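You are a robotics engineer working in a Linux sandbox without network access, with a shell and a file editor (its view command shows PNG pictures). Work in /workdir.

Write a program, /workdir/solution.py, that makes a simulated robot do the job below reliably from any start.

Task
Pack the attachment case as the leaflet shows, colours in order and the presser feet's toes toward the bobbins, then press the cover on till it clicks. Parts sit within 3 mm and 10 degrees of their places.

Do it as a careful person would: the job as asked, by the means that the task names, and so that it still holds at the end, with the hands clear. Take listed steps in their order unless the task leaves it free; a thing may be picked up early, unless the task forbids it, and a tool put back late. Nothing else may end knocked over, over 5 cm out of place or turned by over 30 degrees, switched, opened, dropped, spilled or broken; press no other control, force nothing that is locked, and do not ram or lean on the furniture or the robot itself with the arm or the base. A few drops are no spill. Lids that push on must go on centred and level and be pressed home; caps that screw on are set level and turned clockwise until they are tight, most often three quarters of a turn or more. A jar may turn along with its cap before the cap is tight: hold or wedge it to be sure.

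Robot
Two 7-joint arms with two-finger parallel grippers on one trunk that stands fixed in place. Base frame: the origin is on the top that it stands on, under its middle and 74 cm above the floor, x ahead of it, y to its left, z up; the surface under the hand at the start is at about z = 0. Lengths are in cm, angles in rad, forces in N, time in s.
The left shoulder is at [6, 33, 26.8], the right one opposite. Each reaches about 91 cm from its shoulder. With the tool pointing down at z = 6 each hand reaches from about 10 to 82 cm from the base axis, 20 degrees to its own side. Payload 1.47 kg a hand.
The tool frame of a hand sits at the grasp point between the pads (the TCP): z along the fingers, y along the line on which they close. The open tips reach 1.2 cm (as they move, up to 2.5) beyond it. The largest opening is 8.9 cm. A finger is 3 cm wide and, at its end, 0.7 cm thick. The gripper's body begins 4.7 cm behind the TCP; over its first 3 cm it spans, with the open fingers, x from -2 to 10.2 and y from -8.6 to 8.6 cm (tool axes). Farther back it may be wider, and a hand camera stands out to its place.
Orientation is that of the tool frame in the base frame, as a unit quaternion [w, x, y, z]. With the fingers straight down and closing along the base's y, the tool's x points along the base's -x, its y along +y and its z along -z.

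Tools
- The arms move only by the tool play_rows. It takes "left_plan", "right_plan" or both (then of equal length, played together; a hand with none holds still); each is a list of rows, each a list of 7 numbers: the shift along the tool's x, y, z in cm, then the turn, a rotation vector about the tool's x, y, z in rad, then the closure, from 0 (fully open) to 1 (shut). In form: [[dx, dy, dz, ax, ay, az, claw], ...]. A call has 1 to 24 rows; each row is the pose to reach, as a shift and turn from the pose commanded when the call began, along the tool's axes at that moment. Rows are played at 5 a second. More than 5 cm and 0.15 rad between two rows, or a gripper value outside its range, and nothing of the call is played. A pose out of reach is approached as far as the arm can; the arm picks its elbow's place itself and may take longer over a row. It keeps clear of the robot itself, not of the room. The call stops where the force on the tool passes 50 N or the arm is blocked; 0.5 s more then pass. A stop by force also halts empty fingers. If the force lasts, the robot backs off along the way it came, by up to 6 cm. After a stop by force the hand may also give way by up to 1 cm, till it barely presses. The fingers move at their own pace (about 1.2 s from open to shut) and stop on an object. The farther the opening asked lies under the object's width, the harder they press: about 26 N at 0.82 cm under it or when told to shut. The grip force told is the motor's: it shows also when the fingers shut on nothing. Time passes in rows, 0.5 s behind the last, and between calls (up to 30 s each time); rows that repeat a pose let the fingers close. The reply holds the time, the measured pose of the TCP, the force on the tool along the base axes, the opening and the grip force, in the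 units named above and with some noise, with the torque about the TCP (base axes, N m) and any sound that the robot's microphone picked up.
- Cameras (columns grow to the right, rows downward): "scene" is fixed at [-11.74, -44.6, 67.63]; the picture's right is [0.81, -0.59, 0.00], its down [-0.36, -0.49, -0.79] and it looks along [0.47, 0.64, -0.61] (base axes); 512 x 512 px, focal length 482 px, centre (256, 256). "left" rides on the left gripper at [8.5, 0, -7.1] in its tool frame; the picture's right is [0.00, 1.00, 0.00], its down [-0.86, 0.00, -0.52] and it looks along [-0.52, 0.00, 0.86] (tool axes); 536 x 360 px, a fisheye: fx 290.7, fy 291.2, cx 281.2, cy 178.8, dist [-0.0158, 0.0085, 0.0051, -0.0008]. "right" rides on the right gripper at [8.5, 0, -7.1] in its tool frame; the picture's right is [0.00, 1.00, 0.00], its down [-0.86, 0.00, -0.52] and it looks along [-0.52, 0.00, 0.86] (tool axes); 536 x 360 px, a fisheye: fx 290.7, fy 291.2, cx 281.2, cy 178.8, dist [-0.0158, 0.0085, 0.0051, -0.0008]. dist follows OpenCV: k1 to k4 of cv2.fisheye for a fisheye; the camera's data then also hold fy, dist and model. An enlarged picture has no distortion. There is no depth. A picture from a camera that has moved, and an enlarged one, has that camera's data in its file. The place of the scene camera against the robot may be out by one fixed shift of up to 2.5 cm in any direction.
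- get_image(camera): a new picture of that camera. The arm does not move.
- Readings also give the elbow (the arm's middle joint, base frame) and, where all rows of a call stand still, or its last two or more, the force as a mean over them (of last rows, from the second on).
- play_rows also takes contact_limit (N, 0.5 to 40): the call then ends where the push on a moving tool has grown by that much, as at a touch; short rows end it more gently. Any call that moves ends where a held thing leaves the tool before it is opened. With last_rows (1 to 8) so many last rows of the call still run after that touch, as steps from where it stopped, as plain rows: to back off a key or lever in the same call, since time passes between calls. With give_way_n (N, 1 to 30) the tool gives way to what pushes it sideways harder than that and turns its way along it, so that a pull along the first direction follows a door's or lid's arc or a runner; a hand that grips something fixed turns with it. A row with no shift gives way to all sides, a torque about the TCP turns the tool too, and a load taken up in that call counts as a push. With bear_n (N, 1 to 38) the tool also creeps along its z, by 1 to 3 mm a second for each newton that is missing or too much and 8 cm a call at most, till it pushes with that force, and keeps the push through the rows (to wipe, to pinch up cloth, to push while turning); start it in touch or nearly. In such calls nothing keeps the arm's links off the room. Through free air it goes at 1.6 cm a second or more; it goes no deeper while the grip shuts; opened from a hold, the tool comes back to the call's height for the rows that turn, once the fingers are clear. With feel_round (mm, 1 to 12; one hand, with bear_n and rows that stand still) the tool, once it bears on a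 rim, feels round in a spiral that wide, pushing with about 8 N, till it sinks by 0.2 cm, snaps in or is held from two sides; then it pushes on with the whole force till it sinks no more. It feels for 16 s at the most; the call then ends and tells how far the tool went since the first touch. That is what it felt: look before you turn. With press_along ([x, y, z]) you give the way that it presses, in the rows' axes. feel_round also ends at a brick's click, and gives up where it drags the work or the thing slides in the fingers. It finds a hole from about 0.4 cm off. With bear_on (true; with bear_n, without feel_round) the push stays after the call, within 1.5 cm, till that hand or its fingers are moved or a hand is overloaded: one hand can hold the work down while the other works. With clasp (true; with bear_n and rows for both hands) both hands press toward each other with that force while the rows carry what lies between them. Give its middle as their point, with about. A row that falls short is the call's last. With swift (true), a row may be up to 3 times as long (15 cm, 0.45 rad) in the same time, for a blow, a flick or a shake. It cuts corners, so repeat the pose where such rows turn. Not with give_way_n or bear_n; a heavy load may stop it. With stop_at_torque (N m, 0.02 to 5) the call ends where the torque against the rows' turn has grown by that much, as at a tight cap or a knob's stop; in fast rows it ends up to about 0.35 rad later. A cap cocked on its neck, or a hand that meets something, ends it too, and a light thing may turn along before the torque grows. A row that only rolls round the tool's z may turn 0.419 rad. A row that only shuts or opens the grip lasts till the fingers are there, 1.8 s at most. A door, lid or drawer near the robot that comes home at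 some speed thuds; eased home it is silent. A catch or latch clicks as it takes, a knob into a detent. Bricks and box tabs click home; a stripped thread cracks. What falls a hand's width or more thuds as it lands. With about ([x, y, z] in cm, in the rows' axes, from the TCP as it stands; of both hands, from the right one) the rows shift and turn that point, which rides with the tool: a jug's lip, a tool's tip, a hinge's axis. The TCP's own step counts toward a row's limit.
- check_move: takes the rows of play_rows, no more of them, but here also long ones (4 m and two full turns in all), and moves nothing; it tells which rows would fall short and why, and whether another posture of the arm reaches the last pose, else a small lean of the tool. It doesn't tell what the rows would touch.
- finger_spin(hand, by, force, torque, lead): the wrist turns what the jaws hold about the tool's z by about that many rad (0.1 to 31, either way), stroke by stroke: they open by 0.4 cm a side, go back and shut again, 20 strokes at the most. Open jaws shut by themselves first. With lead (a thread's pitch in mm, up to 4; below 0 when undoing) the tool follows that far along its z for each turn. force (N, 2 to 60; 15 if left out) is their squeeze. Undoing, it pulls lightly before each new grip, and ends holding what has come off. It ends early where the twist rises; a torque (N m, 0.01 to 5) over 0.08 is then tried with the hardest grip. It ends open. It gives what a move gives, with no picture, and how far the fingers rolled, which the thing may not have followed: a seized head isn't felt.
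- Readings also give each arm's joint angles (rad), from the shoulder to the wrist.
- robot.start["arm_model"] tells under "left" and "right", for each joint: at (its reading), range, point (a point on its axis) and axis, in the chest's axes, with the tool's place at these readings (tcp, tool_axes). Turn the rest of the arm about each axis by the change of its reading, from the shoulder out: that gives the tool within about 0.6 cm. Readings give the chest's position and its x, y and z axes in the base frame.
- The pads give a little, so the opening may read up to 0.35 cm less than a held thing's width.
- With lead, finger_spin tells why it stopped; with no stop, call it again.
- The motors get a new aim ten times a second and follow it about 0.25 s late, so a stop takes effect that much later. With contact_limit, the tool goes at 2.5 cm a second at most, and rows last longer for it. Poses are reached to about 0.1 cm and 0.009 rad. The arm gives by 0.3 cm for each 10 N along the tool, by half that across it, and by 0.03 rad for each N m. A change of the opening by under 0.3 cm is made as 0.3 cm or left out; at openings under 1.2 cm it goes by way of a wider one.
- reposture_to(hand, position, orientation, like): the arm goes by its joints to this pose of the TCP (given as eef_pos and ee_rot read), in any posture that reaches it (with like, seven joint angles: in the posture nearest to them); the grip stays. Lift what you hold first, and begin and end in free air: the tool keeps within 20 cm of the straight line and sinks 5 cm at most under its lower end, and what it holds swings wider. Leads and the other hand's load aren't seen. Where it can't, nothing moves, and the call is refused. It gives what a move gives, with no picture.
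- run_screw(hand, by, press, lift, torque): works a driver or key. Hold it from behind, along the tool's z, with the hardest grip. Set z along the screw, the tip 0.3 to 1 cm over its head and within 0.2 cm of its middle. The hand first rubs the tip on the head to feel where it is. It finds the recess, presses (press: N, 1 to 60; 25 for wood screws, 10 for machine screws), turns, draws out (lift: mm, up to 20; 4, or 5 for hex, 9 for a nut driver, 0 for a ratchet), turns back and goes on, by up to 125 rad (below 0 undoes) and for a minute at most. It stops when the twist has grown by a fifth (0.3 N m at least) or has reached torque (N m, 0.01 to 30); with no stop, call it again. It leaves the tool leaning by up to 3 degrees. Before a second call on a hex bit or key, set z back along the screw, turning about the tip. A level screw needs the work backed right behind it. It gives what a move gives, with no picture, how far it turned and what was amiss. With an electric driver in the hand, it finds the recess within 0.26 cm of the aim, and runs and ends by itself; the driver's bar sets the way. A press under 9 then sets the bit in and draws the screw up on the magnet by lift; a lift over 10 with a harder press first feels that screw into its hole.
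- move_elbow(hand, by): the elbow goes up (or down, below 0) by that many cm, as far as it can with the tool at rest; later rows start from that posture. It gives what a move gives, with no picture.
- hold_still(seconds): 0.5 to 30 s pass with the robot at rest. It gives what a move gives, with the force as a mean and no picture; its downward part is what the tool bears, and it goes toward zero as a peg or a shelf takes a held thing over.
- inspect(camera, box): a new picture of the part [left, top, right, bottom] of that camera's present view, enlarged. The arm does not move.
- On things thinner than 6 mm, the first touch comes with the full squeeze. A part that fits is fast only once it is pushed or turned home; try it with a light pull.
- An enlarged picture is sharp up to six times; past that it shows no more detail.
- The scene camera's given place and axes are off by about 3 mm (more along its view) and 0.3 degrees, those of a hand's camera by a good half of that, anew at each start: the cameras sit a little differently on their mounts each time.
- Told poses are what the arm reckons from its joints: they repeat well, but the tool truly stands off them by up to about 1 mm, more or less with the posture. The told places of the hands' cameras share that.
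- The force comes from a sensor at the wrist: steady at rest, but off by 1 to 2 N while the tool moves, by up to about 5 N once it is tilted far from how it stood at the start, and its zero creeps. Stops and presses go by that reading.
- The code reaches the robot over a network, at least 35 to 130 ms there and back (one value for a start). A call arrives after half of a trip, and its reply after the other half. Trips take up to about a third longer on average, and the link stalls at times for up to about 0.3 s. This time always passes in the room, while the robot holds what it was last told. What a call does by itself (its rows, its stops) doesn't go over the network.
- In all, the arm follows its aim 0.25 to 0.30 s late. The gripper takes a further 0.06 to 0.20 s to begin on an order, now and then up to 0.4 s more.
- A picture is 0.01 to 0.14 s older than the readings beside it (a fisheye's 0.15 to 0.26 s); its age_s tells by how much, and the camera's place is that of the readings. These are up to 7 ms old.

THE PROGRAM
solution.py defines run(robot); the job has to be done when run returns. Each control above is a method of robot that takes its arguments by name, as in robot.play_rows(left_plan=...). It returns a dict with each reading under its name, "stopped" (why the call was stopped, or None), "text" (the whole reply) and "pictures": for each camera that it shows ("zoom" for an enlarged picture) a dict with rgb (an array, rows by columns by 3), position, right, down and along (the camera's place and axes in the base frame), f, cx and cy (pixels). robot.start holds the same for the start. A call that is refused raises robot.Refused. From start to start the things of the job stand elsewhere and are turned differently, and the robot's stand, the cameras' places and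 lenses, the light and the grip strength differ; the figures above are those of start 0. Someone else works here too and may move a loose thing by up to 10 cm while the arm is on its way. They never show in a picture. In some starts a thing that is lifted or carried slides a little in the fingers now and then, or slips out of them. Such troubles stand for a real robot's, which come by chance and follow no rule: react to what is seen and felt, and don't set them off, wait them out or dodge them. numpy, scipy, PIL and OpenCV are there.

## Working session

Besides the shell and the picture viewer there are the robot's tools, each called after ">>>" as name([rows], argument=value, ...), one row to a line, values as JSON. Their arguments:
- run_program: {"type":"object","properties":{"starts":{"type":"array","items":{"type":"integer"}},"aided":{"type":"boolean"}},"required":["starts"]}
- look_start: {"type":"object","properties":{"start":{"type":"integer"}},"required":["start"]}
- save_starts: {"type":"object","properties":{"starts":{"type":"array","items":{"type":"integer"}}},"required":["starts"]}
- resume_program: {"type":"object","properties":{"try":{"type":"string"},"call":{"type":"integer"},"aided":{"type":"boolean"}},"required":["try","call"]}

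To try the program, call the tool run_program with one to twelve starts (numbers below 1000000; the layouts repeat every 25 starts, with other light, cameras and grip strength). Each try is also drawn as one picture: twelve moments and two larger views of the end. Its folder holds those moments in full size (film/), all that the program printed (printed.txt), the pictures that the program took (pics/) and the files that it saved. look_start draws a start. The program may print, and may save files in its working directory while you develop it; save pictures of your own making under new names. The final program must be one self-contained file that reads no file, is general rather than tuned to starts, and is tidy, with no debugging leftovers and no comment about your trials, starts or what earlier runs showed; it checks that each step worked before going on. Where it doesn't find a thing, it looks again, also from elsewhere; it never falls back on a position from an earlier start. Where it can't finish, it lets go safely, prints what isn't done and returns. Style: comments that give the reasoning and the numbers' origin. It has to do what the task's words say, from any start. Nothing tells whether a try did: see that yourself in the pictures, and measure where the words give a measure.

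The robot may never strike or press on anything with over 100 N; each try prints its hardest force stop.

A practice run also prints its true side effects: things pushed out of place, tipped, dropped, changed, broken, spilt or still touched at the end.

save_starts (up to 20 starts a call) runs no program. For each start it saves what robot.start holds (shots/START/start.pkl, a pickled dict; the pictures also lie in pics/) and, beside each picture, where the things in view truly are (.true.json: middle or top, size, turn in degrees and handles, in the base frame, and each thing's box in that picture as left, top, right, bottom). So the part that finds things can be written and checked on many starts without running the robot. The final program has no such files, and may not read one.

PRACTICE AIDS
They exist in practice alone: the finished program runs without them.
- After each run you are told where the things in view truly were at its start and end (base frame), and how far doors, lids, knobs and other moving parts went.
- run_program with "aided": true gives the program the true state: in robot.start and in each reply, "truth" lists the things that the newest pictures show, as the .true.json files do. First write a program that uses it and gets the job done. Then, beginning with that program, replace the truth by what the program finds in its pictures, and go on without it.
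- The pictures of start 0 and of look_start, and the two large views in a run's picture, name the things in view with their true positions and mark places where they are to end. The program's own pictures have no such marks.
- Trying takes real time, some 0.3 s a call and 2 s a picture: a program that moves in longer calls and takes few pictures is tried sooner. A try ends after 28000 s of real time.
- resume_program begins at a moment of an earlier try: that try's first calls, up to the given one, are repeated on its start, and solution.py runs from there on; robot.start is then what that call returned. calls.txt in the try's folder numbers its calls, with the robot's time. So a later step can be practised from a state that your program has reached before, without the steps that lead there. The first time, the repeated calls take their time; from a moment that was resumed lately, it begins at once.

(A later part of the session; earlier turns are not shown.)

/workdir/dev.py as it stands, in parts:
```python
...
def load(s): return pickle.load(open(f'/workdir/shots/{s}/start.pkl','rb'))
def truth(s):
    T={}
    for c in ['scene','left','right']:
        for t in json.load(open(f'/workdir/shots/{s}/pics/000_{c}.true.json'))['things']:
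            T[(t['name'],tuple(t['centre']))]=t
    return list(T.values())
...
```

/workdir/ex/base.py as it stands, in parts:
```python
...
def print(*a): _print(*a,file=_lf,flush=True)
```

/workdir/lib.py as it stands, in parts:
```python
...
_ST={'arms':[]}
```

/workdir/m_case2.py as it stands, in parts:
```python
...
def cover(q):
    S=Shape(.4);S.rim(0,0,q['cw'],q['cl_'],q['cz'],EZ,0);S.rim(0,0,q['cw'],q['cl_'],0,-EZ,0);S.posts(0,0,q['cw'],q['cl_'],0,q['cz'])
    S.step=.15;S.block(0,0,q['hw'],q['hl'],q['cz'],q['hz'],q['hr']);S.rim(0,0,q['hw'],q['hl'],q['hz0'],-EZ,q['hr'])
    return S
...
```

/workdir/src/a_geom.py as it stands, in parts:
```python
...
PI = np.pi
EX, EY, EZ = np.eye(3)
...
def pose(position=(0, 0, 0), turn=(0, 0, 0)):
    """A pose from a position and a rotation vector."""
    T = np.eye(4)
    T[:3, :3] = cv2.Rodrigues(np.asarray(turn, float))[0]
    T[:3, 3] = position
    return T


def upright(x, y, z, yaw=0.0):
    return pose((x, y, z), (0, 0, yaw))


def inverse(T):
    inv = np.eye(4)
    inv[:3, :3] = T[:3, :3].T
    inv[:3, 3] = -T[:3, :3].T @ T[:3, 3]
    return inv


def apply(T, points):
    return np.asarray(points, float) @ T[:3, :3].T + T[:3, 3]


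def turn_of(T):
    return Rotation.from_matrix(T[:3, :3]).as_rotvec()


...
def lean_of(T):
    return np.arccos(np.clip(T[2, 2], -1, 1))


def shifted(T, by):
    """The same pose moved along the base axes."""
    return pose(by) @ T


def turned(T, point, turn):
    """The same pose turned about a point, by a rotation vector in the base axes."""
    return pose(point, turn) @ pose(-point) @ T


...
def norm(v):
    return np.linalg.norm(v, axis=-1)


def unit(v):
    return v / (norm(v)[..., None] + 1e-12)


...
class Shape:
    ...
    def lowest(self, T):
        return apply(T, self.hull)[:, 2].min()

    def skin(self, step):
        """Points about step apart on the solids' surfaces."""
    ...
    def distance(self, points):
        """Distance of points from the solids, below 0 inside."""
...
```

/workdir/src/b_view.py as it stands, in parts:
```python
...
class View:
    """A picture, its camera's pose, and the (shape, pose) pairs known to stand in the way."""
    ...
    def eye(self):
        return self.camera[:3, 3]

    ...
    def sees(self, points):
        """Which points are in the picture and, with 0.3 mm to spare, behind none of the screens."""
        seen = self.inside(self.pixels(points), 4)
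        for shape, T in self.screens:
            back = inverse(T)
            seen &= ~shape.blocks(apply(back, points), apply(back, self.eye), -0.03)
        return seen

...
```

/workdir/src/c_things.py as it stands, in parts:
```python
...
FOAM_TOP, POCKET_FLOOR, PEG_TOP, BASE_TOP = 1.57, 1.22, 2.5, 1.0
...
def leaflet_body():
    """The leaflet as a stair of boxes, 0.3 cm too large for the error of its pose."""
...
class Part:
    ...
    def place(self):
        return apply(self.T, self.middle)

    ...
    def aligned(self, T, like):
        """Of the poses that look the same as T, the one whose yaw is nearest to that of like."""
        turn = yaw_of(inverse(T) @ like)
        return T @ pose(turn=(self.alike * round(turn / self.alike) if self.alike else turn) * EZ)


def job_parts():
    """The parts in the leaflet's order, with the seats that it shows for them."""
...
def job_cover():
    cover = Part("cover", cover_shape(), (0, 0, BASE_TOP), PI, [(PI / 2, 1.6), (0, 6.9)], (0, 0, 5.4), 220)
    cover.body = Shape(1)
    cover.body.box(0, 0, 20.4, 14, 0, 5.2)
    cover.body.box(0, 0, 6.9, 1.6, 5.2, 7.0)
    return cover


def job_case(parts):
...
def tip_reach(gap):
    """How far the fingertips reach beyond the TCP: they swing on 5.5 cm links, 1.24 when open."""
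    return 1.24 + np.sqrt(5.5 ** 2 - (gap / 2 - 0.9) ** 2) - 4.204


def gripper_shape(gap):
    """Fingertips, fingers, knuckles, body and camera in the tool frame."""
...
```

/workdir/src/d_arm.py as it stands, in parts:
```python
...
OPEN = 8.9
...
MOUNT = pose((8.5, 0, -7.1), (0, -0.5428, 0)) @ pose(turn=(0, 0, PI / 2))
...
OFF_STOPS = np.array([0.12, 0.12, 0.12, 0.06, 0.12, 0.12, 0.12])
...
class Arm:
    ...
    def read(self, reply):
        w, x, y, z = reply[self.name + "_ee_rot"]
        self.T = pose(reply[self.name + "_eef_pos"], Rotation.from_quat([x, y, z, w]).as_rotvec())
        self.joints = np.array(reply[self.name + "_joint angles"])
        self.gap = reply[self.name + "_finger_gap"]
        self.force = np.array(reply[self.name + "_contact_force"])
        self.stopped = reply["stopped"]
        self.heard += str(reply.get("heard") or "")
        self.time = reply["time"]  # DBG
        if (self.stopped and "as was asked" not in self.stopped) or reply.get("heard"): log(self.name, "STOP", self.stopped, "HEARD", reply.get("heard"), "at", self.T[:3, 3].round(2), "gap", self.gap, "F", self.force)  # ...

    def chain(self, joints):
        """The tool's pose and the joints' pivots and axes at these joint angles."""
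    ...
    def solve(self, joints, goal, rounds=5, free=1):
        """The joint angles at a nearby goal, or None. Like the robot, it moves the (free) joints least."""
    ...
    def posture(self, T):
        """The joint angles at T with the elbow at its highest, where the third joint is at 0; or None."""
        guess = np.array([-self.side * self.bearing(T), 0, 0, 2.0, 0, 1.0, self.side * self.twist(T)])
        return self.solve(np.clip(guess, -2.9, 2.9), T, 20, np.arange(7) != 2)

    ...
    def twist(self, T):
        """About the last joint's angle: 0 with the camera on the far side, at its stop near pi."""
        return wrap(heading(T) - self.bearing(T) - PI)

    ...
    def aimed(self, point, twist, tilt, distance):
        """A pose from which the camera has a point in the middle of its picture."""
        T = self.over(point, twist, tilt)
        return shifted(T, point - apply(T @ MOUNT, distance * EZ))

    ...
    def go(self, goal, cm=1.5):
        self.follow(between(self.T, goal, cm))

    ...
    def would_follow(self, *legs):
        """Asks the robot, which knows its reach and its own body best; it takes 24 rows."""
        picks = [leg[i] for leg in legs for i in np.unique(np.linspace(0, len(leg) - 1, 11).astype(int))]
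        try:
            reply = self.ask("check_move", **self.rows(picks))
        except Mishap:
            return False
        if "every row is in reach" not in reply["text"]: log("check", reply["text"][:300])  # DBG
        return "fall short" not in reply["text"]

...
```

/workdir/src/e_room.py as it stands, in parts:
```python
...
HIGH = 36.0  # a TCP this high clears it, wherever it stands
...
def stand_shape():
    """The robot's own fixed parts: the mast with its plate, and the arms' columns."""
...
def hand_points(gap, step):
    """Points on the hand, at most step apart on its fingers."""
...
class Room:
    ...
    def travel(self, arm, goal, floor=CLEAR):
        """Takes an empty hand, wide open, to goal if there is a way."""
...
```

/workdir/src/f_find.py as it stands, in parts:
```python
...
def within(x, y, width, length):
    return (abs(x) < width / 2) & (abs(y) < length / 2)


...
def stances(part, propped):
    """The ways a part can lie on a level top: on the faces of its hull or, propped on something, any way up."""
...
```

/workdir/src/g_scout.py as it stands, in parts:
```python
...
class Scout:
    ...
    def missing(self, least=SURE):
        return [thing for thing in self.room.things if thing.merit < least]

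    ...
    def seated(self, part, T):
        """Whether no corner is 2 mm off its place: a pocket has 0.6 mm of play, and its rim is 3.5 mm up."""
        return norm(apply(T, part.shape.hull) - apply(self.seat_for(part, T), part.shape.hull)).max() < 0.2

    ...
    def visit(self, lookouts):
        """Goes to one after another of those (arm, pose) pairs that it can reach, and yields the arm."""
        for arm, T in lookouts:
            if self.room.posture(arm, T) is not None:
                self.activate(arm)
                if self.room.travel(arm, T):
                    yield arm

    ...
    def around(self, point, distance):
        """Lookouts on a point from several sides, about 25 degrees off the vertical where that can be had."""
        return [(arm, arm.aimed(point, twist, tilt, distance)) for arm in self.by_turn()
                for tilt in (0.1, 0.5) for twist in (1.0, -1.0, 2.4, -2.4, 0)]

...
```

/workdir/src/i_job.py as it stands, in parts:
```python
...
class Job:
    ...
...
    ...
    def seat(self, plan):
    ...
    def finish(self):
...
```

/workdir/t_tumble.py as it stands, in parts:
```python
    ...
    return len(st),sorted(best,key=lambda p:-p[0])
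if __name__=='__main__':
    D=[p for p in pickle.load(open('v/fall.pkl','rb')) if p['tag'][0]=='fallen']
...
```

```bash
        log("pick fit", view.n, "%.2f" % score, (T - part.T)[:3, 3], round(wrap(yaw_of(T) - yaw_of(part.T)), 2))  # DBG
        rivals = [p for p in self.parts if p.hue == part.hue and p.name != part.name and part.standing and score < 0.7]
        if score < 0.4 or any(locate(rival, view, part.T, 1.5)[0] > score for rival in rivals):
            return None
        return part.aligned(T, part.T) if part.standing else T

    # --- the case and the cover

    def set_case(self, T):
        self.case.T, self.case.merit = T, 1.0
        for thing in self.room.things:
            if thing.packed:
                thing.T = T @ thing.seat

    def fit_case(self, view, rough, least=0.4):
        """Whether a picture shows the case within about 1 cm of rough; if so, its pose is made exact."""
        view.screens += [(part.body, rough @ part.seat) for part in self.parts if part.packed]
        score, T = refine(case_shape(self.parts), upright(*rough[:2, 3], 0, yaw_of(rough)), view, 1.2, 0.06)
        log("case fit", view.n, "%.2f" % score, T[:3, 3], turn_of(T @ pose(turn=PI / 2 * EZ)))  # DBG
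        if score > least:
            self.set_case(T)
        return score > least

    def find_case(self, arm, view):
        """Whether the case shows anywhere in a whole picture."""
        score, rough = spot_case(view, self.parts)
        log("spot case", score, rough[:2, 3])  # DBG
        # With parts in their seats its two ends look alike from afar.
        return score > 0.3 and any(self.fit_case(arm.zoom(rough[:3, 3], 14), T, 0.55) for T in (rough, rough @ pose(turn=PI * EZ)))

    def look_at_case(self, arm, view):
        """Makes sure of the case's place if it is in the picture; returns where strays lie on it."""
        if self.case.T is None:
            self.find_case(arm, view)
        if self.case.T is None or self.untouched or view.sees(apply(self.case.T, self.case.body.hull)).mean() < 0.95:
            return []
        tag("case")  # DBG
        close = arm.zoom(self.case.place, 13)
        if self.fit_case(close, self.case.T):
            return strays(close, self.case.T, self.parts)
        if not self.find_case(arm, view):
            self.case.lose()
        return []

    def fit_cover(self, arm, rough):
        """The cover's exact pose if it is within about 1 cm of rough, else None."""
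        tag("cover")  # DBG
        score, T = refine(self.cover.shape, rough, arm.zoom(apply(rough, 5 * EZ), 14), 1.2, 0.12)
        log("cover fit", "%.2f" % score, T[:3, 3], turn_of(T))  # DBG
        return T if score > 0.5 else None

    def look_at_cover(self, arm, view):
        if self.cover.T is None:
            score, rough = spot_cover(view)
            self.cover.T = self.fit_cover(arm, rough) if score > 0.5 else None
            self.cover.merit = float(self.cover.T is not None)

    def calibrate(self, arm):
        """Finds how the camera sits on its mount: seen from all round, the case must stay in one place."""
        tag("cal")  # DBG
        sights, way = [], -np.sign(arm.twist(arm.T))
        for twist, tilt, distance in ((-2.0, 0.5, 26), (-1.0, 0.1, 22), (0, 0.5, 20), (1.0, 0.1, 28), (2.0, 0.4, 23)):
            T = arm.aimed(self.case.place, way * twist, tilt, distance)
            if self.room.posture(arm, T) is not None and self.room.travel(arm, T):
                view = arm.zoom(self.case.place, 13)
                if not self.fit_case(view, self.case.T):
                    self.case.lose()
                    raise Mishap("the case is not where it was")
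                sights.append((arm.T, inverse(view.camera) @ self.case.T))
        arm.calibrated = True
        if len(sights) >= 2:
            arm.mount, T = solve_mount(sights)
            self.set_case(T)

    def review(self):
        """Makes sure that all parts are still in their seats; one that two looks don't show there is studied."""
        doubtful = list(self.parts)
        tag("review")  # DBG
        for arm in islice(self.visit(self.around(self.case.place, 23)), 2):
            view = arm.zoom(self.case.place, 13)
            if not self.fit_case(view, self.case.T):
                self.case.lose()
                raise Mishap("the case is not where it was")
            doubtful = [part for part in doubtful if not self.in_seat(part, [self.screened(view, part, part.place)])]
            if not doubtful:
                break
        for part in doubtful:
            self.study(part)
EOF
cat > src/h_plan.py <<'EOF'


# ----------------------------------------------------------------------------
# Choosing an arm, a grip and a way
# ----------------------------------------------------------------------------

SPARES = (1.4, 0.7)  # by how much the jaws are wider than a part when they take it; the second in tight places
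LOOSE = 0.6  # and when they let go of it in its seat
HOVER = 4.5  # the hand looks from this far back before it takes something
TILTS = (-0.5, 0.95)  # beyond these the camera, or the wrist, comes within 2 cm of the fingertips' level
LOW = 2.0  # things are carried this high over the table: clear of the case, yet with little to fall

# tool: the tool's pose in the part's frame. put: the hand's tilt when it sets the part down.
Grip = namedtuple("Grip", "cost tool width put spare", defaults=SPARES[:1])
Plan = namedtuple("Plan", "arm part grip goal")


def seat_grips(part):
    """The upright grips with which a standing part goes into its seat, each in a list of its own."""
    for rank, (direction, width) in enumerate(part.holds):
        for yaw in np.arange(12) * PI / 6 if direction is None else (direction - PI / 2, direction + PI / 2):
            yield [Grip(3 * rank, hand_pose(part.pinch, yaw) @ pose((-part.shown, 0, -tip_reach(width))), width, 0.0)]


def closing_lines(part):
    """The directions, square to a part's faces and not far from level, in which the jaws can close on it."""
    x, y, z = part.T[:3, :3].T
    if not part.round:
        lines = [x, y, z]
    elif abs(z[2]) > 0.95:
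        lines = [np.cos(angle) * x + np.sin(angle) * y for angle in np.arange(6) * PI / 6]
    else:
        lines = [unit(np.cross(z, EZ)), z]
    # Of three square directions, one is always within 0.62 rad of level.
    return [sign * line for line in lines if abs(line[2]) < np.sin(0.62) for sign in (1, -1)]


def pinched(points):
    """Width, middle and size (in cells of 2.5 mm) of the patch on which the jaws would hold; None if they wouldn't.

    The points are a part's, in the tool's axes from between the fingertips.
    """
    inside = np.minimum(1.5 - abs(points[:, 0]), -points[:, 2])
    swept, held = points[inside > -0.1], points[inside > 0.15]
    if not len(held):
        return None
    # The widest place has to lie well within the pads and on both sides alike, or the part is squeezed out.
    low, high = swept[:, 1].min(), swept[:, 1].max()
    sides = [{*map(tuple, np.rint(held[abs(held[:, 1] - y) < 0.04, ::2] / 0.25))} for y in (low, high)]
    size = len(sides[0] & sides[1])
    return (high - low, (low + high) / 2, size) if size >= 3 and 0.7 < high - low < OPEN - SPARES[0] else None


def table_grips(part):
    """Grips with which a part, however it lies, can be set down elsewhere and as near upright as may be.

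    For each way of turning the hand they come as a list. The wrist tips the part about the
    line on which the jaws close; from near upright it then drops onto its base by itself.
    """
    skin = apply(part.T, part.body.skin(0.12 if part.body is part.shape else 0.3))
    heights = {part.body.lowest(part.T) + z for z in (0.2, 0.6, 1.2, part.pinch[2])}
    fingers = gripper_shape(2.0)
    for line, tilt in product(closing_lines(part), (0, 0.45, 0.9, TILTS[0])):
        R = upright(0, 0, 0, np.arctan2(-line[0], line[1])) @ pose(turn=np.arcsin(line[2]) * EX) @ pose(turn=(PI + tilt) * EY)
        ups = [sign * R[:3, :3].T @ part.T[:3, 2] for sign in ((1, -1) if part.on_peg else (1,))]
        puts = [np.clip(np.arctan2(up[0], -up[2]), *TILTS) for up in ups]
        askew, put = min((np.arccos(np.clip(up @ (np.sin(t), 0, -np.cos(t)), -1, 1)), t) for up, t in zip(ups, puts))
        corner = fingers.lowest(R @ pose((0, 0, -tip_reach(2.0))))
        grips = []
        for height, aside in product(heights, np.arange(-2, 2.1, 0.5)):
            tips = shifted(R, part.place * (1, 1, 0) + aside * unit(np.cross(line, EZ)) + (height - corner) * EZ)
            if patch := pinched(apply(inverse(tips), skin)):
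                width, middle, size = patch
                tool = inverse(part.T) @ tips @ pose((0, middle, -tip_reach(width)))
                grip = Grip(0, tool, width, put)
                fall = part.body.lowest(put_down(part, grip, np.zeros(3), 0))
                if gripper_shape(width + SPARES[0]).lowest(part.T @ tool) > 0.1:
                    grips.append(grip._replace(cost=8 * askew + 2 * abs(tilt) + 8 * abs(line[2]) + 3 * fall + 12 / size + 0.3 * abs(aside)))
        yield grips


def put_down(part, grip, place, yaw):
    """The part's pose over a place when it, or a fingertip, just touches the table."""
    tool = hand_pose((0, 0, 0), yaw, grip.put)
    T = tool @ inverse(grip.tool)
    lowest = min(part.body.lowest(T), gripper_shape(grip.width).lowest(tool))
    return shifted(T, place - apply(T, part.middle) * (1, 1, 0) - lowest * EZ)


def load_points(part, grip):
    """Points on the hand and what it holds, in the tool frame."""
    return np.vstack([hand_points(round(grip.width, 1), 1.0), apply(inverse(grip.tool), part.body.skin(0.8))])


def lifted(tool):
    """Where a carry starts and ends: 1.2 cm up, and farther back if the hand leans to get under something."""
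    return shifted(backed(tool, 3 * (PI - lean_of(tool))), 1.2 * EZ)


class Planner:
    def __init__(self, scout):
        self.scout, self.room = scout, scout.room

    def crowding(self, tool, gap, but):
        """A cost for little room round the hand on its way in; infinite under 1.2 mm."""
        points = hand_points(round(gap, 1), 0.4)
        free = self.room.clearances(np.vstack([apply(backed(tool, cm), points) for cm in (0, HOVER / 2, HOVER)]), but)
        return np.inf if free.min() < 0.12 else 6 * (np.maximum(1.2 - free, 0) ** 2).sum()

    @staticmethod
    def strain(arm, tool):
        """A cost for a wrist near its stop and an arm near its limits, 17 and 71 cm from shoulder to wrist."""
        twist, reach = abs(arm.twist(tool)), norm(apply(tool, -24.7 * EZ) - arm.shoulder)
        if twist > 2.9 or not 17 < reach < 71:
            return np.inf
        return 4 * max(twist - 2, 0) ** 2 + 0.3 * max(26 - reach, reach - 60, 0)

    def takes(self, part, grip_lists, beside):
        """(cost, arm, grip, joint angles) for the best grip of each list that there is room for, the best first."""
        takes = []
        for grips in grip_lists:
            best = Grip(np.inf, None, 0, 0)
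            for grip in sorted((g._replace(cost=g.cost + 3 * i, spare=spare) for g in grips for i, spare in enumerate(SPARES)), key=first):
                if grip.cost < best.cost:
                    cost = grip.cost + self.crowding(part.T @ grip.tool, grip.width + grip.spare, [part, *beside])
                    best = min(best, grip._replace(cost=cost), key=first)
            for arm in self.room.arms if best.cost < np.inf else ():
                take = part.T @ best.tool
                # A grip that has failed at this place is tried again only after the others.
                failures = sum(norm((T - take)[:3, 3]) < 2 and norm(turn_of(inverse(T) @ take)) < 0.4 for T in part.failed)
                cost = best.cost + self.strain(arm, take) + 0.3 * abs(arm.twist(take) - arm.twist(arm.T)) + 2 * arm.parked + 5 * failures
                if cost < np.inf and (joints := self.room.posture(arm, take)) is not None:
                    takes.append((cost, arm, best, joints))
        return sorted(takes, key=first)

    def gives(self, arm, part, grip, goals):
        """(cost, plan) for each of the (cost, goal) pairs at which the arm can let go."""
        for cost, goal in goals:
            give = goal @ grip.tool
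            cost += self.strain(arm, give) + 0.5 * abs(arm.twist(give) - arm.twist(part.T @ grip.tool))
            if cost < np.inf and (cost := cost + self.crowding(give, grip.width + LOOSE, [part, self.scout.case])) < np.inf:
                yield cost, Plan(arm, part, grip, goal)

    def seats(self, part):
        """The (cost, goal) pairs of a part's seat: all turns in which it looks the same."""
        return [(0, self.scout.case.T @ part.seat @ pose(turn=turn * EZ)) for turn in np.arange(0, 6.2, part.alike or PI / 2)]

    def free_places(self, arm, part):
        """Three places on bare table, with the most room round them, from which some arm can bring the part home."""
        def space(taken):
            return CELL * cv2.distanceTransform((~taken).astype(np.uint8), cv2.DIST_L2, 5)

        def reaches(some_arm, points):
            # Between these distances from the shoulder the hand can tilt either way.
            return abs(norm(points[..., :2] - some_arm.shoulder[:2]) - 44) < 13

        points, heights = cell_points(0), self.room.heights([part], 0)
        room = np.minimum(space((heights > 0) | ~self.room.bare) - norm(part.body.bounds[1][:2]), 7)
        # The hand needs more room by tall things than by parts.
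        room = np.minimum(room, np.minimum(space(heights > CLEAR), self.room.within_walls(points)) - 9)
        packer = min(self.room.arms, key=lambda a: abs(norm(a.shoulder[:2] - self.scout.case.place[:2]) - 42))
        worth = room - 0.05 * norm(points - part.place) - 4 * ~reaches(packer, points)
        worth[~reaches(arm, points) | (points[..., 0] < 18) | (room < 1)] = -np.inf
        places = []
        while len(places) < 3 and worth.max() > -np.inf:
            places.append(points[np.unravel_index(worth.argmax(), CELLS)])
            worth[norm(points - places[-1]) < 5] = -np.inf
        return places

    @staticmethod
    def table_goals(arm, part, grip, places):
        return [(rank, put_down(part, grip, place, arm.bearing(pose(place)) + PI + twist))
                for rank, place in enumerate(places) for twist in (0, 1.0, -1.0, 2.0, -2.0)]

    def over(self, plan):
        """Where the carry ends: a seat is looked at from above what is packed round it."""
        give = plan.goal @ plan.grip.tool
        if not self.scout.on_case(plan.goal[:3, 3]):
            return lifted(give)
        return shifted(give, (5.5 if plan.part is self.scout.cover else 3.0) * EZ)

    def carry(self, plan, take, joints, alone=False):
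        """The rows from the take to over the goal, if the arm can also go down there; else None."""
        arm, part, grip, goal = plan
        rows = between(take, lifted(take), 0.7)
        joints = self.room.rollout(arm, joints, rows, alone)
        if joints is None or self.room.posture(arm, goal @ grip.tool) is None:
            return None
        way = self.room.route(arm, rows[-1], joints, self.over(plan), load_points(part, grip), LOW, [part], alone)
        if way is None or self.room.rollout(arm, way[1], between(way[0][-1], goal @ grip.tool, 3), alone) is None:
            return None
        return rows + way[0]

    def approach(self, plan, onward):
        """The rows to where the hand looks before it takes the part, if the robot agrees to all the plan."""
        arm, part, grip, goal = plan
        take = part.T @ grip.tool
        self.room.rise(arm)
        arm.raise_elbow()
        points = hand_points(round(grip.width + grip.spare, 1), 1.0)
        way = self.room.route(arm, arm.T, arm.joints, backed(take, HOVER), points, CLEAR, [part])
        return way[0] if way and arm.would_follow(way[0], [take], onward, [goal @ grip.tool]) else None

    def choose(self, options):
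        """The best of the (cost, plan, joint angles) that holds up, with the rows to its start; or None."""
        failed = []
        for cost, plan, joints in sorted(options, key=first):
            # What failed twice with an arm and a grip is likely their fault.
            if len(failed) < 20 and sum(arm is plan.arm and grip is plan.grip for arm, grip in failed) < 2:
                way = onward = self.carry(plan, plan.part.T @ plan.grip.tool, joints, alone=True)
                if onward:
                    self.scout.activate(plan.arm)
                    way = self.approach(plan, onward)
                log("option", plan.arm.name, plan.part.name, "cost %.1f" % cost, "w %.2f" % plan.grip.width, plan.grip.spare, "lean %.2f put %.2f" % (PI - lean_of(plan.part.T @ plan.grip.tool), plan.grip.put), "twists %.2f %.2f" % (plan.arm.twist(plan.part.T @ plan.grip.tool), plan.arm.twist(plan.goal @ plan.grip.tool)), "goal", plan.goal[:3, 3].round(1), onward and len(onward), way and len(way))  # DBG
                if way:
                    return plan, way
                failed.append((plan.arm, plan.grip))
        return None

    def to_seat(self, part):
        takes = self.takes(part, seat_grips(part), ()) if part.standing else []
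        return self.choose([(cost + more, plan, joints) for cost, arm, grip, joints in takes
                            for more, plan in self.gives(arm, part, grip, self.seats(part))])

    def to_table(self, part):
        places = {arm: self.free_places(arm, part) for arm in self.room.arms}
        return self.choose([(cost + more, plan, joints) for cost, arm, grip, joints in self.takes(part, table_grips(part), ())[:12]
                            for more, plan in self.gives(arm, part, grip, self.table_goals(arm, part, grip, places[arm]))])

    def in_the_way(self, part):
        """The neighbours without which the part could be taken, the nearest first."""
        near = [p for p in self.scout.parts if p is not part and p.T is not None and norm(p.place - part.place) < 7]
        grips = list(table_grips(part))
        return [p for p in sorted(near, key=lambda p: norm(p.place - part.place)) if self.takes(part, grips, [p])] or near
EOF
cat > src/i_job.py <<'EOF'


# ----------------------------------------------------------------------------
# The job
# ----------------------------------------------------------------------------

SQUEEZE = 0.8  # asked under a part's width, this gives the full 26 N
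PATIENCE = 12  # steps for one thing; one that lands upside down after a slip takes about six


class Job:
    def __init__(self, robot):
        self.arms = [Arm(robot, name) for name in ("left", "right")]
        _ST["arms"] = self.arms  # DBG
        self.scout = Scout(self.arms)
        self.room, self.planner = self.scout.room, Planner(self.scout)
        self.parts, self.cover, self.case = self.scout.parts, self.scout.cover, self.scout.case
        self.load = None  # the plan whose part is in the hand
        self.reviewed = False

    def begin(self):
        tag("start")  # DBG
        for arm in self.arms:
            self.room.take_in(Chart(arm.view(arm.robot.start["pictures"][arm.name])))
            arm.go(shifted(arm.T, (HIGH - arm.T[2, 3]) * EZ), 4.5)
        self.scout.survey()

    def work(self):
        """Takes step after step, each chosen from what is known by then."""
        while (thing := self.next_thing()) is not None:
            thing.steps += 1
            try:
                self.step(thing)
            except Mishap as trouble:
                print(f"{thing.name}: {trouble}")
                log("MISHAP", thing.name, trouble)  # DBG
                self.recover(thing)

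    def next_thing(self):
        due = [part for part in self.parts if not part.packed] or [self.cover]
        if self.case.T is None:
            due = [self.case]
        return next((thing for thing in due if not thing.packed and thing.steps < PATIENCE), None)

    def step(self, thing):
        log("==", thing.name, thing.T is not None and thing.place.round(2))  # DBG
        if thing.T is None:
            self.look_for(thing)
        elif thing is self.cover and not self.reviewed:
            self.scout.review()
            self.reviewed = all(part.packed for part in self.parts)
        elif choice := self.planner.to_seat(thing):
            self.move(choice, self.seat)
        else:
            # No one grip does it: it lies on its side, in a tight place, or out of the packing arm's reach.
            self.move(self.planner.to_table(thing) or self.make_room(thing), self.set_down)

    def look_for(self, thing):
        if not self.scout.search(thing):
            # It may have been taken for another part, so those are looked for afresh; three rounds are enough.
            for part in self.parts:
                if not part.packed and part.hue == thing.hue:
                    part.lose()
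            thing.steps += PATIENCE // 3
            print(f"{thing.name}: it was not found")

    def make_room(self, part):
        for neighbour in self.planner.in_the_way(part):
            if choice := self.planner.to_table(neighbour):
                return choice
        part.lose()
        raise Mishap("no arm can take it where it lies")

    def recover(self, thing):
        """Empties the hand, and looks whether things round the thing are still as they were."""
        try:
            if self.load:
                self.put_away(self.load)
            if thing.T is not None:
                for arm in islice(self.scout.visit(self.scout.around(thing.place * (1, 1, 0), 30)), 1):
                    self.scout.look_round(arm, [])
        except Mishap as trouble:
            print(f"{thing.name}: {trouble}")
            log("MISHAP in recovery", thing.name, trouble)  # DBG

    # --- taking, carrying and setting down

    def move(self, choice, let_go):
        plan = self.pick(*choice)
        if plan:
            self.bring(plan)
            let_go(plan)

    def pick(self, plan, way):
        """Takes hold of the part; returns the plan with the grip as it came out, or None to plan anew."""
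        arm, part, grip, _ = plan
        arm.asked = min(grip.width + grip.spare, OPEN)
        arm.follow(way)
        arm.raise_elbow()
        before, T = part.T, self.scout.see_again(arm, part)
        if T is None:
            part.lose()
            raise Mishap("it is not where it was")
        part.T, take = T, T @ grip.tool
        if norm(turn_of(inverse(before) @ T)) > 0.35 or self.planner.crowding(take, arm.asked, [part]) == np.inf:
            log("replan")  # DBG
            return None
        part.failed.append(take)
        arm.land(backed(take, HOVER - 1))
        if arm.feel(take, 0.5, 5):
            arm.go(backed(take, HOVER))
            raise Mishap("the fingers met something on their way down")
        arm.set_gap(grip.width - SQUEEZE)
        log("gripped", arm.gap, (inverse(take) @ arm.T)[:3, 3], arm.force)  # DBG
        # The pads give, so the opening reads about 1 mm under the width.
        if abs(arm.gap + 0.1 - grip.width) > 0.4:
            self.release(plan, grip.spare, HOVER)
            part.lose()
            raise Mishap("the jaws did not close on it as they should")
        part.failed.pop()
        part.packed = self.reviewed = False if part is not self.cover else part.packed
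        # The jaws have drawn it to their middle, and square if they close on flat sides.
        tool = grip.tool @ pose((inverse(take) @ arm.T)[:3, 3] * (1, 0, 1))
        self.load = plan._replace(grip=grip._replace(tool=tool))
        return self.load

    def loaded(self, move, *arguments):
        """Makes a move, and goes on only if the jaws are still held apart by their load."""
        arm, part, grip, _ = self.load
        try:
            return move(*arguments)
        finally:
            part.T = arm.T @ inverse(grip.tool)
            if arm.gap < grip.width - 0.6 or "left the tool" in (arm.stopped or ""):
                log("DROP", part.name, part.place, arm.gap)  # DBG
                self.load, self.reviewed = None, False
                part.lose()
                arm.set_gap(grip.width + LOOSE)
                raise Mishap("it slipped out of the fingers")

    def bring(self, plan):
        way = self.planner.carry(plan, plan.arm.T, plan.arm.joints)
        if way is None:
            plan.part.failed.append(plan.arm.T)
            raise Mishap("no way was found to carry it")
        log("carry", len(way), "top %.1f" % (max(T[2, 3] for T in way) - plan.arm.T[2, 3]))  # DBG
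        self.loaded(plan.arm.follow, way)

    def release(self, plan, spare, back):
        self.load = None
        plan.arm.set_gap(plan.grip.width + spare)
        plan.arm.go(backed(plan.arm.T, back), 1.2)

    def set_down(self, plan):
        arm, part, grip, goal = plan
        self.loaded(arm.feel, shifted(goal @ grip.tool, -0.3 * EZ), 0.2, 3)
        log("set down", (part.T - goal)[:3, 3], "lean %.2f" % lean_of(part.T), "fall %.2f" % part.body.lowest(part.T))  # DBG
        if part.standing and abs(part.body.lowest(part.T)) < 0.3:
            part.T = upright(*part.T[:2, 3], 0, yaw_of(part.T))
        else:
            part.lose()
        self.release(plan, SPARES[0], HOVER)

    def put_away(self, plan):
        """Sets the load down on a free place or, if there is no way to one, on what is under it."""
        arm, part, grip, _ = plan
        places = self.planner.free_places(arm, part) if self.case.T is not None else []
        for _, away in sorted(self.planner.gives(arm, part, grip, self.planner.table_goals(arm, part, grip, places)), key=first):
            if way := self.planner.carry(away, arm.T, arm.joints):
                self.loaded(arm.follow, way)
                self.set_down(away)
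                break
        else:
            self.loaded(arm.feel, shifted(arm.T, -part.body.lowest(part.T) * EZ), 0.3, 3)
            self.release(plan, LOOSE, HOVER)
        # It may have sat otherwise in the fingers than was thought.
        part.lose()

    # --- into the seat

    def seat(self, plan):
        arm, part, grip, goal = plan
        on_case = inverse(self.case.T) @ self.scout.seat_for(part, goal)
        # How far above its seat a thing meets the peg's tip, the pocket's rim or, for the cover, the foam's edge.
        rim = (PEG_TOP if part.on_peg else FOAM_TOP) - part.seat[2, 3]
        for _ in range(3):
            held = self.look_at_seat(plan._replace(goal=self.case.T @ on_case), on_case)
            target = self.case.T @ on_case @ inverse(held)
            if part is self.cover:
                # It is put in line while its rim is still above the oil bottle's tip.
                self.loaded(arm.land, shifted(target, 4.8 * EZ))
            self.loaded(arm.land, shifted(target, (rim + 0.3) * EZ))
            arm.heard = ""
            self.loaded(arm.feel, shifted(target, -0.4 * EZ), 0.1, 2.5)
            short = arm.T[2, 3] - target[2, 3]
            log("probe", part.name, "short %.2f" % short, "side", (arm.T - target)[:2, 3], arm.force)  # DBG
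            # On a rim it stops 3.5 mm short or more. The cover rests on its catch, 2 mm short.
            if short < 0.3 and self.press(arm) if part is self.cover else short < 0.17:
                break
            self.loaded(arm.go, self.planner.over(plan._replace(goal=self.case.T @ on_case)), 1.0)
        else:
            raise Mishap("it does not go into its seat")
        part.T = self.case.T @ on_case
        self.release(plan, LOOSE, 3.5)
        if part is self.cover:
            part.packed = True
            return
        tag(("after", part.name, part.T))  # DBG
        if not self.scout.in_seat(part, [self.scout.screened(arm.zoom(part.place, 3.5), part, part.place)]):
            self.scout.study(part)

    def look_at_seat(self, plan, on_case):
        """Finds the case, and the load's pose in the tool frame, from one stand: so the arm's errors cancel."""
        arm, part, grip, goal = plan
        tag(("seat", part.name, inverse(grip.tool)))  # DBG
        view = arm.zoom(goal[:3, 3], 14 if part is self.cover else 8)
        if part is not self.cover:
            view.screens.append((part.body, part.T))
        # Through the cover the case's edges are fainter.
        if not self.scout.fit_case(view, self.case.T, 0.33 if part is self.cover else 0.5):
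            self.loaded(arm.go, shifted(arm.T, 12 * EZ))
            if not self.scout.find_case(arm, arm.look()):
                self.case.lose()
            raise Mishap("the case is not where it was")
        tag(("held", part.name, inverse(grip.tool)))  # DBG
        if part is not self.cover:
            view = arm.zoom(part.place, 3)
        del view.screens[1:]
        tips = arm.T @ pose((0, 0, tip_reach(grip.width)))
        spin = 0.1 if part.round and part.alike else 0.004
        # As gripped it can only be off along the pads. Slid in them it may also be lower, or tipped;
        # one picture tells that less well, so it has to fit clearly better.
        fits = [(0.03, fit(part.shape, shifted(part.T, tips[:3, 0] * x), [view], (0.15, 0.08, 0.01, 0.004, 0.006, spin), 0.08, tips))
                for x in (0, -0.12, 0.12)]
        fits += [(0, fit(part.shape, shifted(part.T, -z * EZ), [view], (0.4, 0.08, 0.4, 0.004, 0.15, spin), 0.1, tips))
                 for z in (0, 0.2, 0.45)]
        score, T = max(((bonus + support(part.shape, T, view), T) for bonus, T in fits), key=first)
        D = inverse(tips) @ T @ inverse(part.T) @ tips  # DBG
        log("held fit", view.n, "%.2f" % score, D[:3, 3], turn_of(D))  # DBG
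        if score < 0.5 or lean_of(T) > 0.15:
            raise Mishap("it has turned in the fingers")
        return inverse(arm.T) @ T

    def press(self, arm):
        """Presses harder and harder until the catch clicks; it may take 45 N, and the robot stops at 50."""
        for newtons in (30, 46, None):
            # The arm gives by 0.3 cm for each 10 N, and the fingers slide until their tips bear on the top.
            rows = between(arm.T, shifted(arm.T, -1.8 * EZ), 0.1)
            arm.play(rows, **({"contact_limit": float(np.clip(newtons - arm.force[2], 1, 40))} if newtons else {}))
            log("press", newtons, arm.T[:3, 3], arm.force, arm.heard, arm.stopped)  # DBG
            if "snap" in arm.heard or "click" in arm.heard:
                return True
        return False

    def finish(self):
        """Lets go of what is held, and takes both hands up and aside."""
        for arm in self.arms:
            try:
                if self.load:
                    self.put_away(self.load)
                self.room.rise(arm)
                self.room.park(arm)
            except Mishap as trouble:
                print(f"{arm.name} arm: {trouble}")


def run(robot):
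    job = Job(robot)
    try:
        job.begin()
        job.work()
    except Mishap as trouble:
        print("Given up:", trouble)
    job.finish()
    undone = [part.name for part in job.parts if not part.packed] + ["cover"] * (not job.cover.packed)
    print("Not done: " + ", ".join(undone) if undone else "All parts are packed, and the cover has clicked home.")
EOF
python - <<'EOF'
s=open('/workdir/src/i_job.py').read()
s=s.replace("        part.packed = self.reviewed = False if part is not self.cover else part.packed\n","        part.packed = False\n        self.reviewed &= part is self.cover\n")
s=s.replace("self.look_at_seat(plan._replace(goal=self.case.T @ on_case), on_case)","self.look_at_seat(plan._replace(goal=self.case.T @ on_case))").replace("def look_at_seat(self, plan, on_case):","def look_at_seat(self, plan):")
open('/workdir/src/i_job.py','w').write(s)
EOF
python build.py debug; python --version; python - <<'EOF'
import sys; sys.path.insert(0,'/workdir')
from dev import *
for t in truth(0): print(t)
s=load(0); print(s.keys()); print(s['arm_model']['left']['range'])
EOF
```

```text
debug 2159 lines
Python 3.13.15
{'name': 'plastic bobbin', 'centre': [36.2, -18.1, 0.5], 'size': [2.1, 2.1, 0.9], 'yaw': 48.0, 'tilt': 0, 'foot_top_z': [0.0, 0.9], 'box': [297, 44, 317, 64]}
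{'name': 'plastic bobbin', 'centre': [29.9, 2.7, 0.5], 'size': [2.1, 2.1, 0.9], 'yaw': 133.0, 'tilt': 0, 'foot_top_z': [0.0, 0.9], 'box': [461, 12, 483, 35]}
{'name': 'plastic bobbin', 'centre': [46.7, 11.9, 0.5], 'size': [2.1, 2.1, 0.9], 'yaw': -155.0, 'tilt': 0, 'foot_top_z': [0.0, 0.9], 'box': [489, 139, 504, 155]}
{'name': 'plastic bobbin', 'centre': [24.0, 1.7, 0.5], 'size': [2.1, 2.1, 0.9], 'yaw': 100.0, 'tilt': 0, 'foot_top_z': [0.0, 0.9], 'box': [456, -36, 483, -10]}
{'name': 'bobbin case', 'centre': [44.3, 5.8, 0.7], 'size': [2.3, 2.3, 1.4], 'yaw': 122.0, 'tilt': 0, 'foot_top_z': [0.0, 1.4], 'box': [463, 121, 481, 140]}
{'name': 'bobbin case', 'centre': [47.4, -13.8, 0.7], 'size': [2.3, 2.3, 1.4], 'yaw': -128.0, 'tilt': 0, 'foot_top_z': [0.0, 1.4], 'box': [329, 136, 348, 156]}
{'name': 'zip foot', 'centre': [17.0, 4.8, 1.2], 'size': [1.1, 3.6, 2.4], 'yaw': -97.0, 'tilt': 0, 'foot_top_z': [0.0, 2.4], 'box': [469, -87, 510, -43]}
{'name': 'gliding foot', 'centre': [46.0, -2.3, 1.2], 'size': [1.6, 3.0, 2.4], 'yaw': 130.0, 'tilt': 0, 'foot_top_z': [0.0, 2.4], 'box': [411, 125, 430, 149]}
{'name': 'hemming foot', 'centre': [24.0, -2.8, 1.2], 'size': [2.2, 2.5, 2.4], 'yaw': 7.0, 'tilt': 0, 'foot_top_z': [0.0, 2.4], 'box': [423, -45, 460, -16]}
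{'name': 'needle pack', 'centre': [51.3, 2.5, 0.8], 'size': [4.8, 2.2, 1.5], 'yaw': -14.0, 'tilt': 0, 'foot_top_z': [0.0, 1.5], 'box': [428, 156, 457, 192]}
{'name': 'needle pack', 'centre': [38.4, 3.2, 0.8], 'size': [4.8, 2.2, 1.5], 'yaw': 155.0, 'tilt': 0, 'foot_top_z': [0.0, 1.5], 'box': [446, 64, 488, 111]}
{'name': 'oil bottle', 'centre': [40.4, -5.6, 2.1], 'size': [2.6, 2.6, 4.2], 'yaw': -32.0, 'tilt': 0, 'foot_top_z': [0.0, 4.2], 'box': [395, 84, 423, 112]}
{'name': 'seam guide', 'centre': [58.2, -9.1, 0.8], 'size': [1.9, 3.4, 1.6], 'yaw': -10.0, 'tilt': 0, 'foot_top_z': [0.0, 1.6], 'box': [349, 205, 373, 222]}
{'name': 'clear cover', 'centre': [37.6, 55.6, 3.5], 'size': [20.4, 14.0, 6.9], 'yaw': -94.0, 'tilt': 0, 'foot_top_z': [0.0, 6.9], 'box': [595, 113, 611, 152]}
{'name': 'attachment case', 'centre': [36.0, 23.5, 1.3], 'size': [21.0, 14.6, 2.5], 'yaw': -90.0, 'tilt': 0, 'foot_top_z': [0.0, 2.5], 'box': [488, 18, 610, 144]}
{'name': 'case leaflet', 'centre': [62.3, 29.6, 13.3], 'size': [42.0, 19.3, 26.5], 'yaw': -90.0, 'tilt': 0, 'foot_top_z': [0.0, 26.5], 'box': [405, 180, 612, 409]}
dict_keys(['stopped', 'text', 'time', 'left_eef_pos', 'left_ee_rot', 'left_contact_force', 'left_ft_torque', 'left_finger_gap', 'left_grip_force', 'left_joint angles', 'left_elbow', 'right_eef_pos', 'right_ee_rot', 'right_contact_force', 'right_ft_torque', 'right_finger_gap', 'right_grip_force', 'right_joint angles', 'right_elbow', 'chest position', 'chest axes', 'pictures', 'arm_model'])
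[[-3.05433, 3.05433], [-2.02458, 2.05949], [-3.05433, 3.05433], [-0.05236, 3.15905], [-3.05433, 3.05433], [-1.65806, 3.10669], [-3.05433, 3.05433]]
```

```bash
cd /workdir && cat > sim.py <<'EOF'
"""Kinematic stand-in for the robot, with true poses for perception: checks the planner on all layouts."""
from lib import *
import lib, sys, time, traceback
LOG=[]
def _log(*a): LOG.append(' '.join(str(x) for x in a))
lib.log=_log; lib.keep=lambda *a:None
class Ref(Exception): pass
class Dummy: n=0; screens=[]
class Sim:
    Refused=Ref
    def __init__(s,n,rng,slip):
        s.start=load(n); s.rng=rng; s.slip=slip; s.t=0; s.hits=[]; s.drops=0
        tr=truth(n); s.parts=job_parts(); s.cover=job_cover(); s.case=job_case(s.parts)
        P=lambda t: upright(*t['centre'][:2],0,np.radians(t['yaw']))
        by=lambda k:[t for t in tr if t['name'].endswith(k)]
        s.case.T=P(by('attachment case')[0]) if by('attachment case') else upright(26,{6:8.5,12:13.5}[n%25],0,-PI/2)
        c=s.case.T[:3,3]
        s.cover.T=P(by('cover')[0]) if by('cover') else upright(c[0]-8,c[1]+31,0,-1.5)
        pools={k:[t for t in by(k) if norm(np.array(t['centre'])-c)<70] for k in('plastic bobbin','bobbin case','pack','zip foot','gliding foot','hemming foot','oil bottle','seam guide')}
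        for p in s.parts:
            k='plastic bobbin' if p.on_peg else 'pack' if p.lettered else p.name
            p.T=P(pools[k].pop(0)) if pools[k] else None
        for p in s.parts:
            while p.T is None:
                T=upright(c[0]+rng.uniform(-5,10),c[1]+rng.uniform(-45,-20),0,rng.uniform(-3,3))
                if all(q.T is None or norm((q.T-T)[:3,3])>6 for q in s.parts): p.T=T
        lf=by('case leaflet'); s.leaf=P(lf[0])@pose((0,-9.75,0)) if lf else upright(c[0]+16,c[1],0,-PI/2)
        s.low,s.high=np.array([-np.inf,c[1]-98]),c[:2]+(36,62.5)
        s.things=[s.case,s.cover,*s.parts]
        s.arms={k:Arm(s,k) for k in('left','right')}; s.held=None
        for a in s.arms.values(): a.limits=np.array(s.start['arm_model'][a.name]['range']).T+np.array([[-1],[1]])*OFF_STOPS*0.9; a.T=a.chain(a.joints)[0]
        s.stand=stand_shape(); s.leafb=leaflet_body(); s.maxj3=0
    def reply(s,stopped=None,heard=None):
        r=dict(stopped=stopped,heard=heard,time=s.t,text='every row is in reach')
        for k,a in s.arms.items():
            q=Rotation.from_matrix(a.T[:3,:3]).as_quat()
            r.update({k+'_eef_pos':a.T[:3,3],k+'_ee_rot':q[[3,0,1,2]],k+'_joint angles':a.joints,k+'_finger_gap':a.gap,k+'_contact_force':np.zeros(3)})
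        return r
    def floor(s,p):
        l=apply(inverse(s.case.T),p.place)
        if not within(l[0],l[1],21,14.6): return 0
        return p.seat[2,3] if norm(l[:2]-p.seat[:2,3])<0.2 and lean_of(p.T)<0.1 else FOAM_TOP
    def settle(s,p,tumble=False):
        m=p.place
        for k in range(200):
            if tumble and p is not s.cover:
                st=stances(p,False); S=upright(0,0,0,s.rng.uniform(-PI,PI))@st[s.rng.integers(min(len(st),6))]; at=m+s.rng.normal(0,2.5,3)
            else:
                at=m; d=-p.T[2,:3]; lim=0.7 if not p.on_peg else 1.1
                if p.on_peg and d[2]>0: p.T=turned(p.T,m,PI*p.T[:3,0]); d=-p.T[2,:3]
                e=ConvexHull(p.body.hull).equations[:,:3]; best=-EZ if lean_of(p.T)<lim else e[(e@d).argmax()]
                w=p.T[:3,:3]@best; S=turned(p.T,m,unit(np.cross(w,-EZ)+1e-9)*np.arccos(np.clip(-w[2],-1,1)))
                if tumble: at=m+s.rng.normal(0,0.3*k,3)
            p.T=shifted(S,at-apply(S,p.middle)); p.T=shifted(p.T,(s.floor(p)-p.body.lowest(p.T))*EZ)
            pts=apply(p.T,p.body.skin(0.3))
            if not tumble or (p.place[0]>5 and all(b.distance(apply(inverse(T),pts)).min()>-0.02 for b,T in [(q.body,q.T) for q in s.things if q is not p]+[(s.leafb,s.leaf),(s.stand,np.eye(4))])): break
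        if tumble: _log('SIMDROP',p.name,p.place,'lean %.2f'%lean_of(p.T),'floor',s.floor(p))
    def play_rows(s,contact_limit=None,**pl):
        (k,rows),=pl.items(); a=s.arms[k[:-5]]; T0=a.T; assert len(rows)<=24; last=np.eye(4)
        for r in rows:
            st=pose(r[:3],r[3:6]); assert norm((st-last)[:3,3])<=5 and norm(turn_of(inverse(last)@st))<=0.15; last=st
            T=T0@st; q=a.solve(a.joints,T,12); s.t+=0.2
            if q is None: s.hits.append('IK '+a.name); return s.reply()
            a.joints=q; a.T=T; want=OPEN*(1-r[6]); s.maxj3=max(s.maxj3,abs(q[2]))
            if s.held and s.held[0] is a:
                _,p,rel=s.held; p.T=T@rel
                if want>a.gap: s.held=None; s.settle(p)
                elif contact_limit and min(p.body.lowest(p.T)-s.floor(p),gripper_shape(a.gap).lowest(T))<=0.02: return s.reply('as was asked','snap' if contact_limit>10 else None)
                elif not contact_limit and p.body.lowest(p.T)>1.9 and s.rng.random()<s.slip/25 and s.drops<4:
                    s.held=None; s.drops+=1; s.settle(p,True); a.gap=want; return s.reply('the held thing left the tool')
            if not(s.held and s.held[0] is a):
                for p in s.things[1:]:
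                    if want<a.gap and norm(p.place-T[:3,3])<5:
                        l=apply(inverse(T@pose((0,0,tip_reach(want+0.8))))@p.T,p.body.skin(0.15)); l=l[(abs(l[:,0])<1.5)&(l[:,2]<0)&(abs(l[:,1])<a.gap/2)]
                        if len(l) and np.ptp(l[:,1])>want: s.held=(a,p,inverse(T)@p.T); want=np.ptp(l[:,1])-0.1; break
                a.gap=want
            pts=apply(T,hand_points(round(a.gap,1),1.0)); mine=s.held[1] if s.held else None
            if pts[:,2].min()<-0.25: s.hits.append('table')
            for name,b,B in [(q.name,q.body,q.T) for q in s.things if q is not mine]+[('leaflet',s.leafb,s.leaf),('stand',s.stand,np.eye(4))]:
                l=apply(inverse(B),pts); lo,hi=b.bounds; l=l[((l>lo)&(l<hi)).all(1)]
                if len(l) and b.distance(l).min()<-0.1: s.hits.append(name); _log('HIT',name)
        return s.reply()
    def check_move(s,**pl): return s.reply()
    def move_elbow(s,hand,by):
        a=s.arms[hand]; q=a.posture(a.T)
        if q is not None: a.joints=q
        return s.reply()
def patch(sim):
    true=lambda sc,t: sim.things[sc.room.things.index(t)]
    Arm.zoom=lambda *a: Dummy()
    Scout.screened=lambda s,v,*a:v
    def begin(job):
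        sc=job.scout
        for a in job.arms: a.read(sim.reply()); a.go(shifted(a.T,(HIGH-a.T[2,3])*EZ),4.5)
        for t in sc.room.things: t.T,t.merit=true(sc,t).T,1.0
        r=sc.room; r.low,r.high,r.leaflet=sim.low,sim.high,[(leaflet_body(),sim.leaf)]; r.bare[:]=True; sc.untouched=False
    Job.begin=begin
    def take_in(sc,arm,zoomed):
        V=View(sim.start['pictures'][arm.name],arm.T@MOUNT,[(gripper_shape(arm.gap),arm.T),(sim.leafb,sim.leaf)])
        for t in sc.missing():
            if V.sees(true(sc,t).place[None])[0]: t.T,t.merit=true(sc,t).T,(0.5 if t in sc.parts else 1)
    Scout.take_in=take_in; Room.mark_clutter=lambda s:None
    def in_seat(sc,p,v,least=0):
        p.packed=bool(sc.seated(p,true(sc,p).T)); return p.packed
    Scout.in_seat=in_seat
    def study(sc,p):
        n=len(list(islice(sc.visit(sc.around(p.place,21)),2))); _log('study views',n)
        if n<2: sim.hits.append('views%d'%n)
        p.T,p.merit=true(sc,p).T,1.0; in_seat(sc,p,0)
    Scout.study=study
    Scout.see_again=lambda sc,arm,p:(p.aligned(true(sc,p).T,p.T) if p.standing else true(sc,p).T) if norm(true(sc,p).place-p.place)<1.5 else None
    Scout.fit_case=lambda *a:True
    def cal(sc,arm):
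        n=0;way=-np.sign(arm.twist(arm.T))
        for tw,ti,d in ((-2.0,0.5,26),(-1.0,0.1,22),(0,0.5,20),(1.0,0.1,28),(2.0,0.4,23)):
            T=arm.aimed(sc.case.place,way*tw,ti,d); n+=sc.room.posture(arm,T) is not None and sc.room.travel(arm,T)
        arm.calibrated=True
        if n<4: sim.hits.append('cal%d'%n)
    Scout.calibrate=cal
    Job.look_at_seat=lambda job,plan: inverse(plan.grip.tool)
def trial(n,seed,slip):
    LOG.clear(); sim=Sim(n,np.random.default_rng(seed),slip); patch(sim); t=time.process_time()
    lib.print=_log
    job=Job(sim); lib._ST['arms']=[]
    try: job.begin(); job.work(); job.finish()
    except Exception: _log(traceback.format_exc()); print(traceback.format_exc()[-600:])
    bad=[t.name for t,u in zip(job.room.things[1:],sim.things[1:]) if not(t.packed and job.scout.seated(t,u.T))]
    open('v/sim_%d_%d.txt'%(n,seed),'w').write('\n'.join(LOG))
    opts=[l for l in LOG if l.startswith('option')]
    print(n,seed,'BAD '+str(bad) if bad else 'ok','t %d cpu %d'%(sim.t,time.process_time()-t),'steps',sum(t.steps for t in job.room.things),'max',max(t.steps for t in job.room.things),'drops',sim.drops,'puts',sum(l.startswith('set down') for l in LOG),'failopt',sum(l.endswith('None') for l in opts),'parks',sum(l.startswith('parked') for l in LOG),'j3 %.1f'%sim.maxj3,'mis',sum(l.startswith('MISHAP') for l in LOG),set(sim.hits) or '',flush=True)
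if __name__=='__main__':
    slip=float(sys.argv[1]); seed=int(sys.argv[2])
    for n in sys.argv[3:]: trial(int(n),seed,slip)
EOF
timeout 500 python sim.py 0 0 0 1 2>&1 | tail -20
```

```text
0 0 ok t 256 cpu 5 steps 15 max 2 drops 0 puts 0 failopt 0 parks 4 j3 1.1 mis 0 
1 0 ok t 282 cpu 7 steps 16 max 2 drops 0 puts 1 failopt 0 parks 5 j3 1.1 mis 0 {'cal2'}
```

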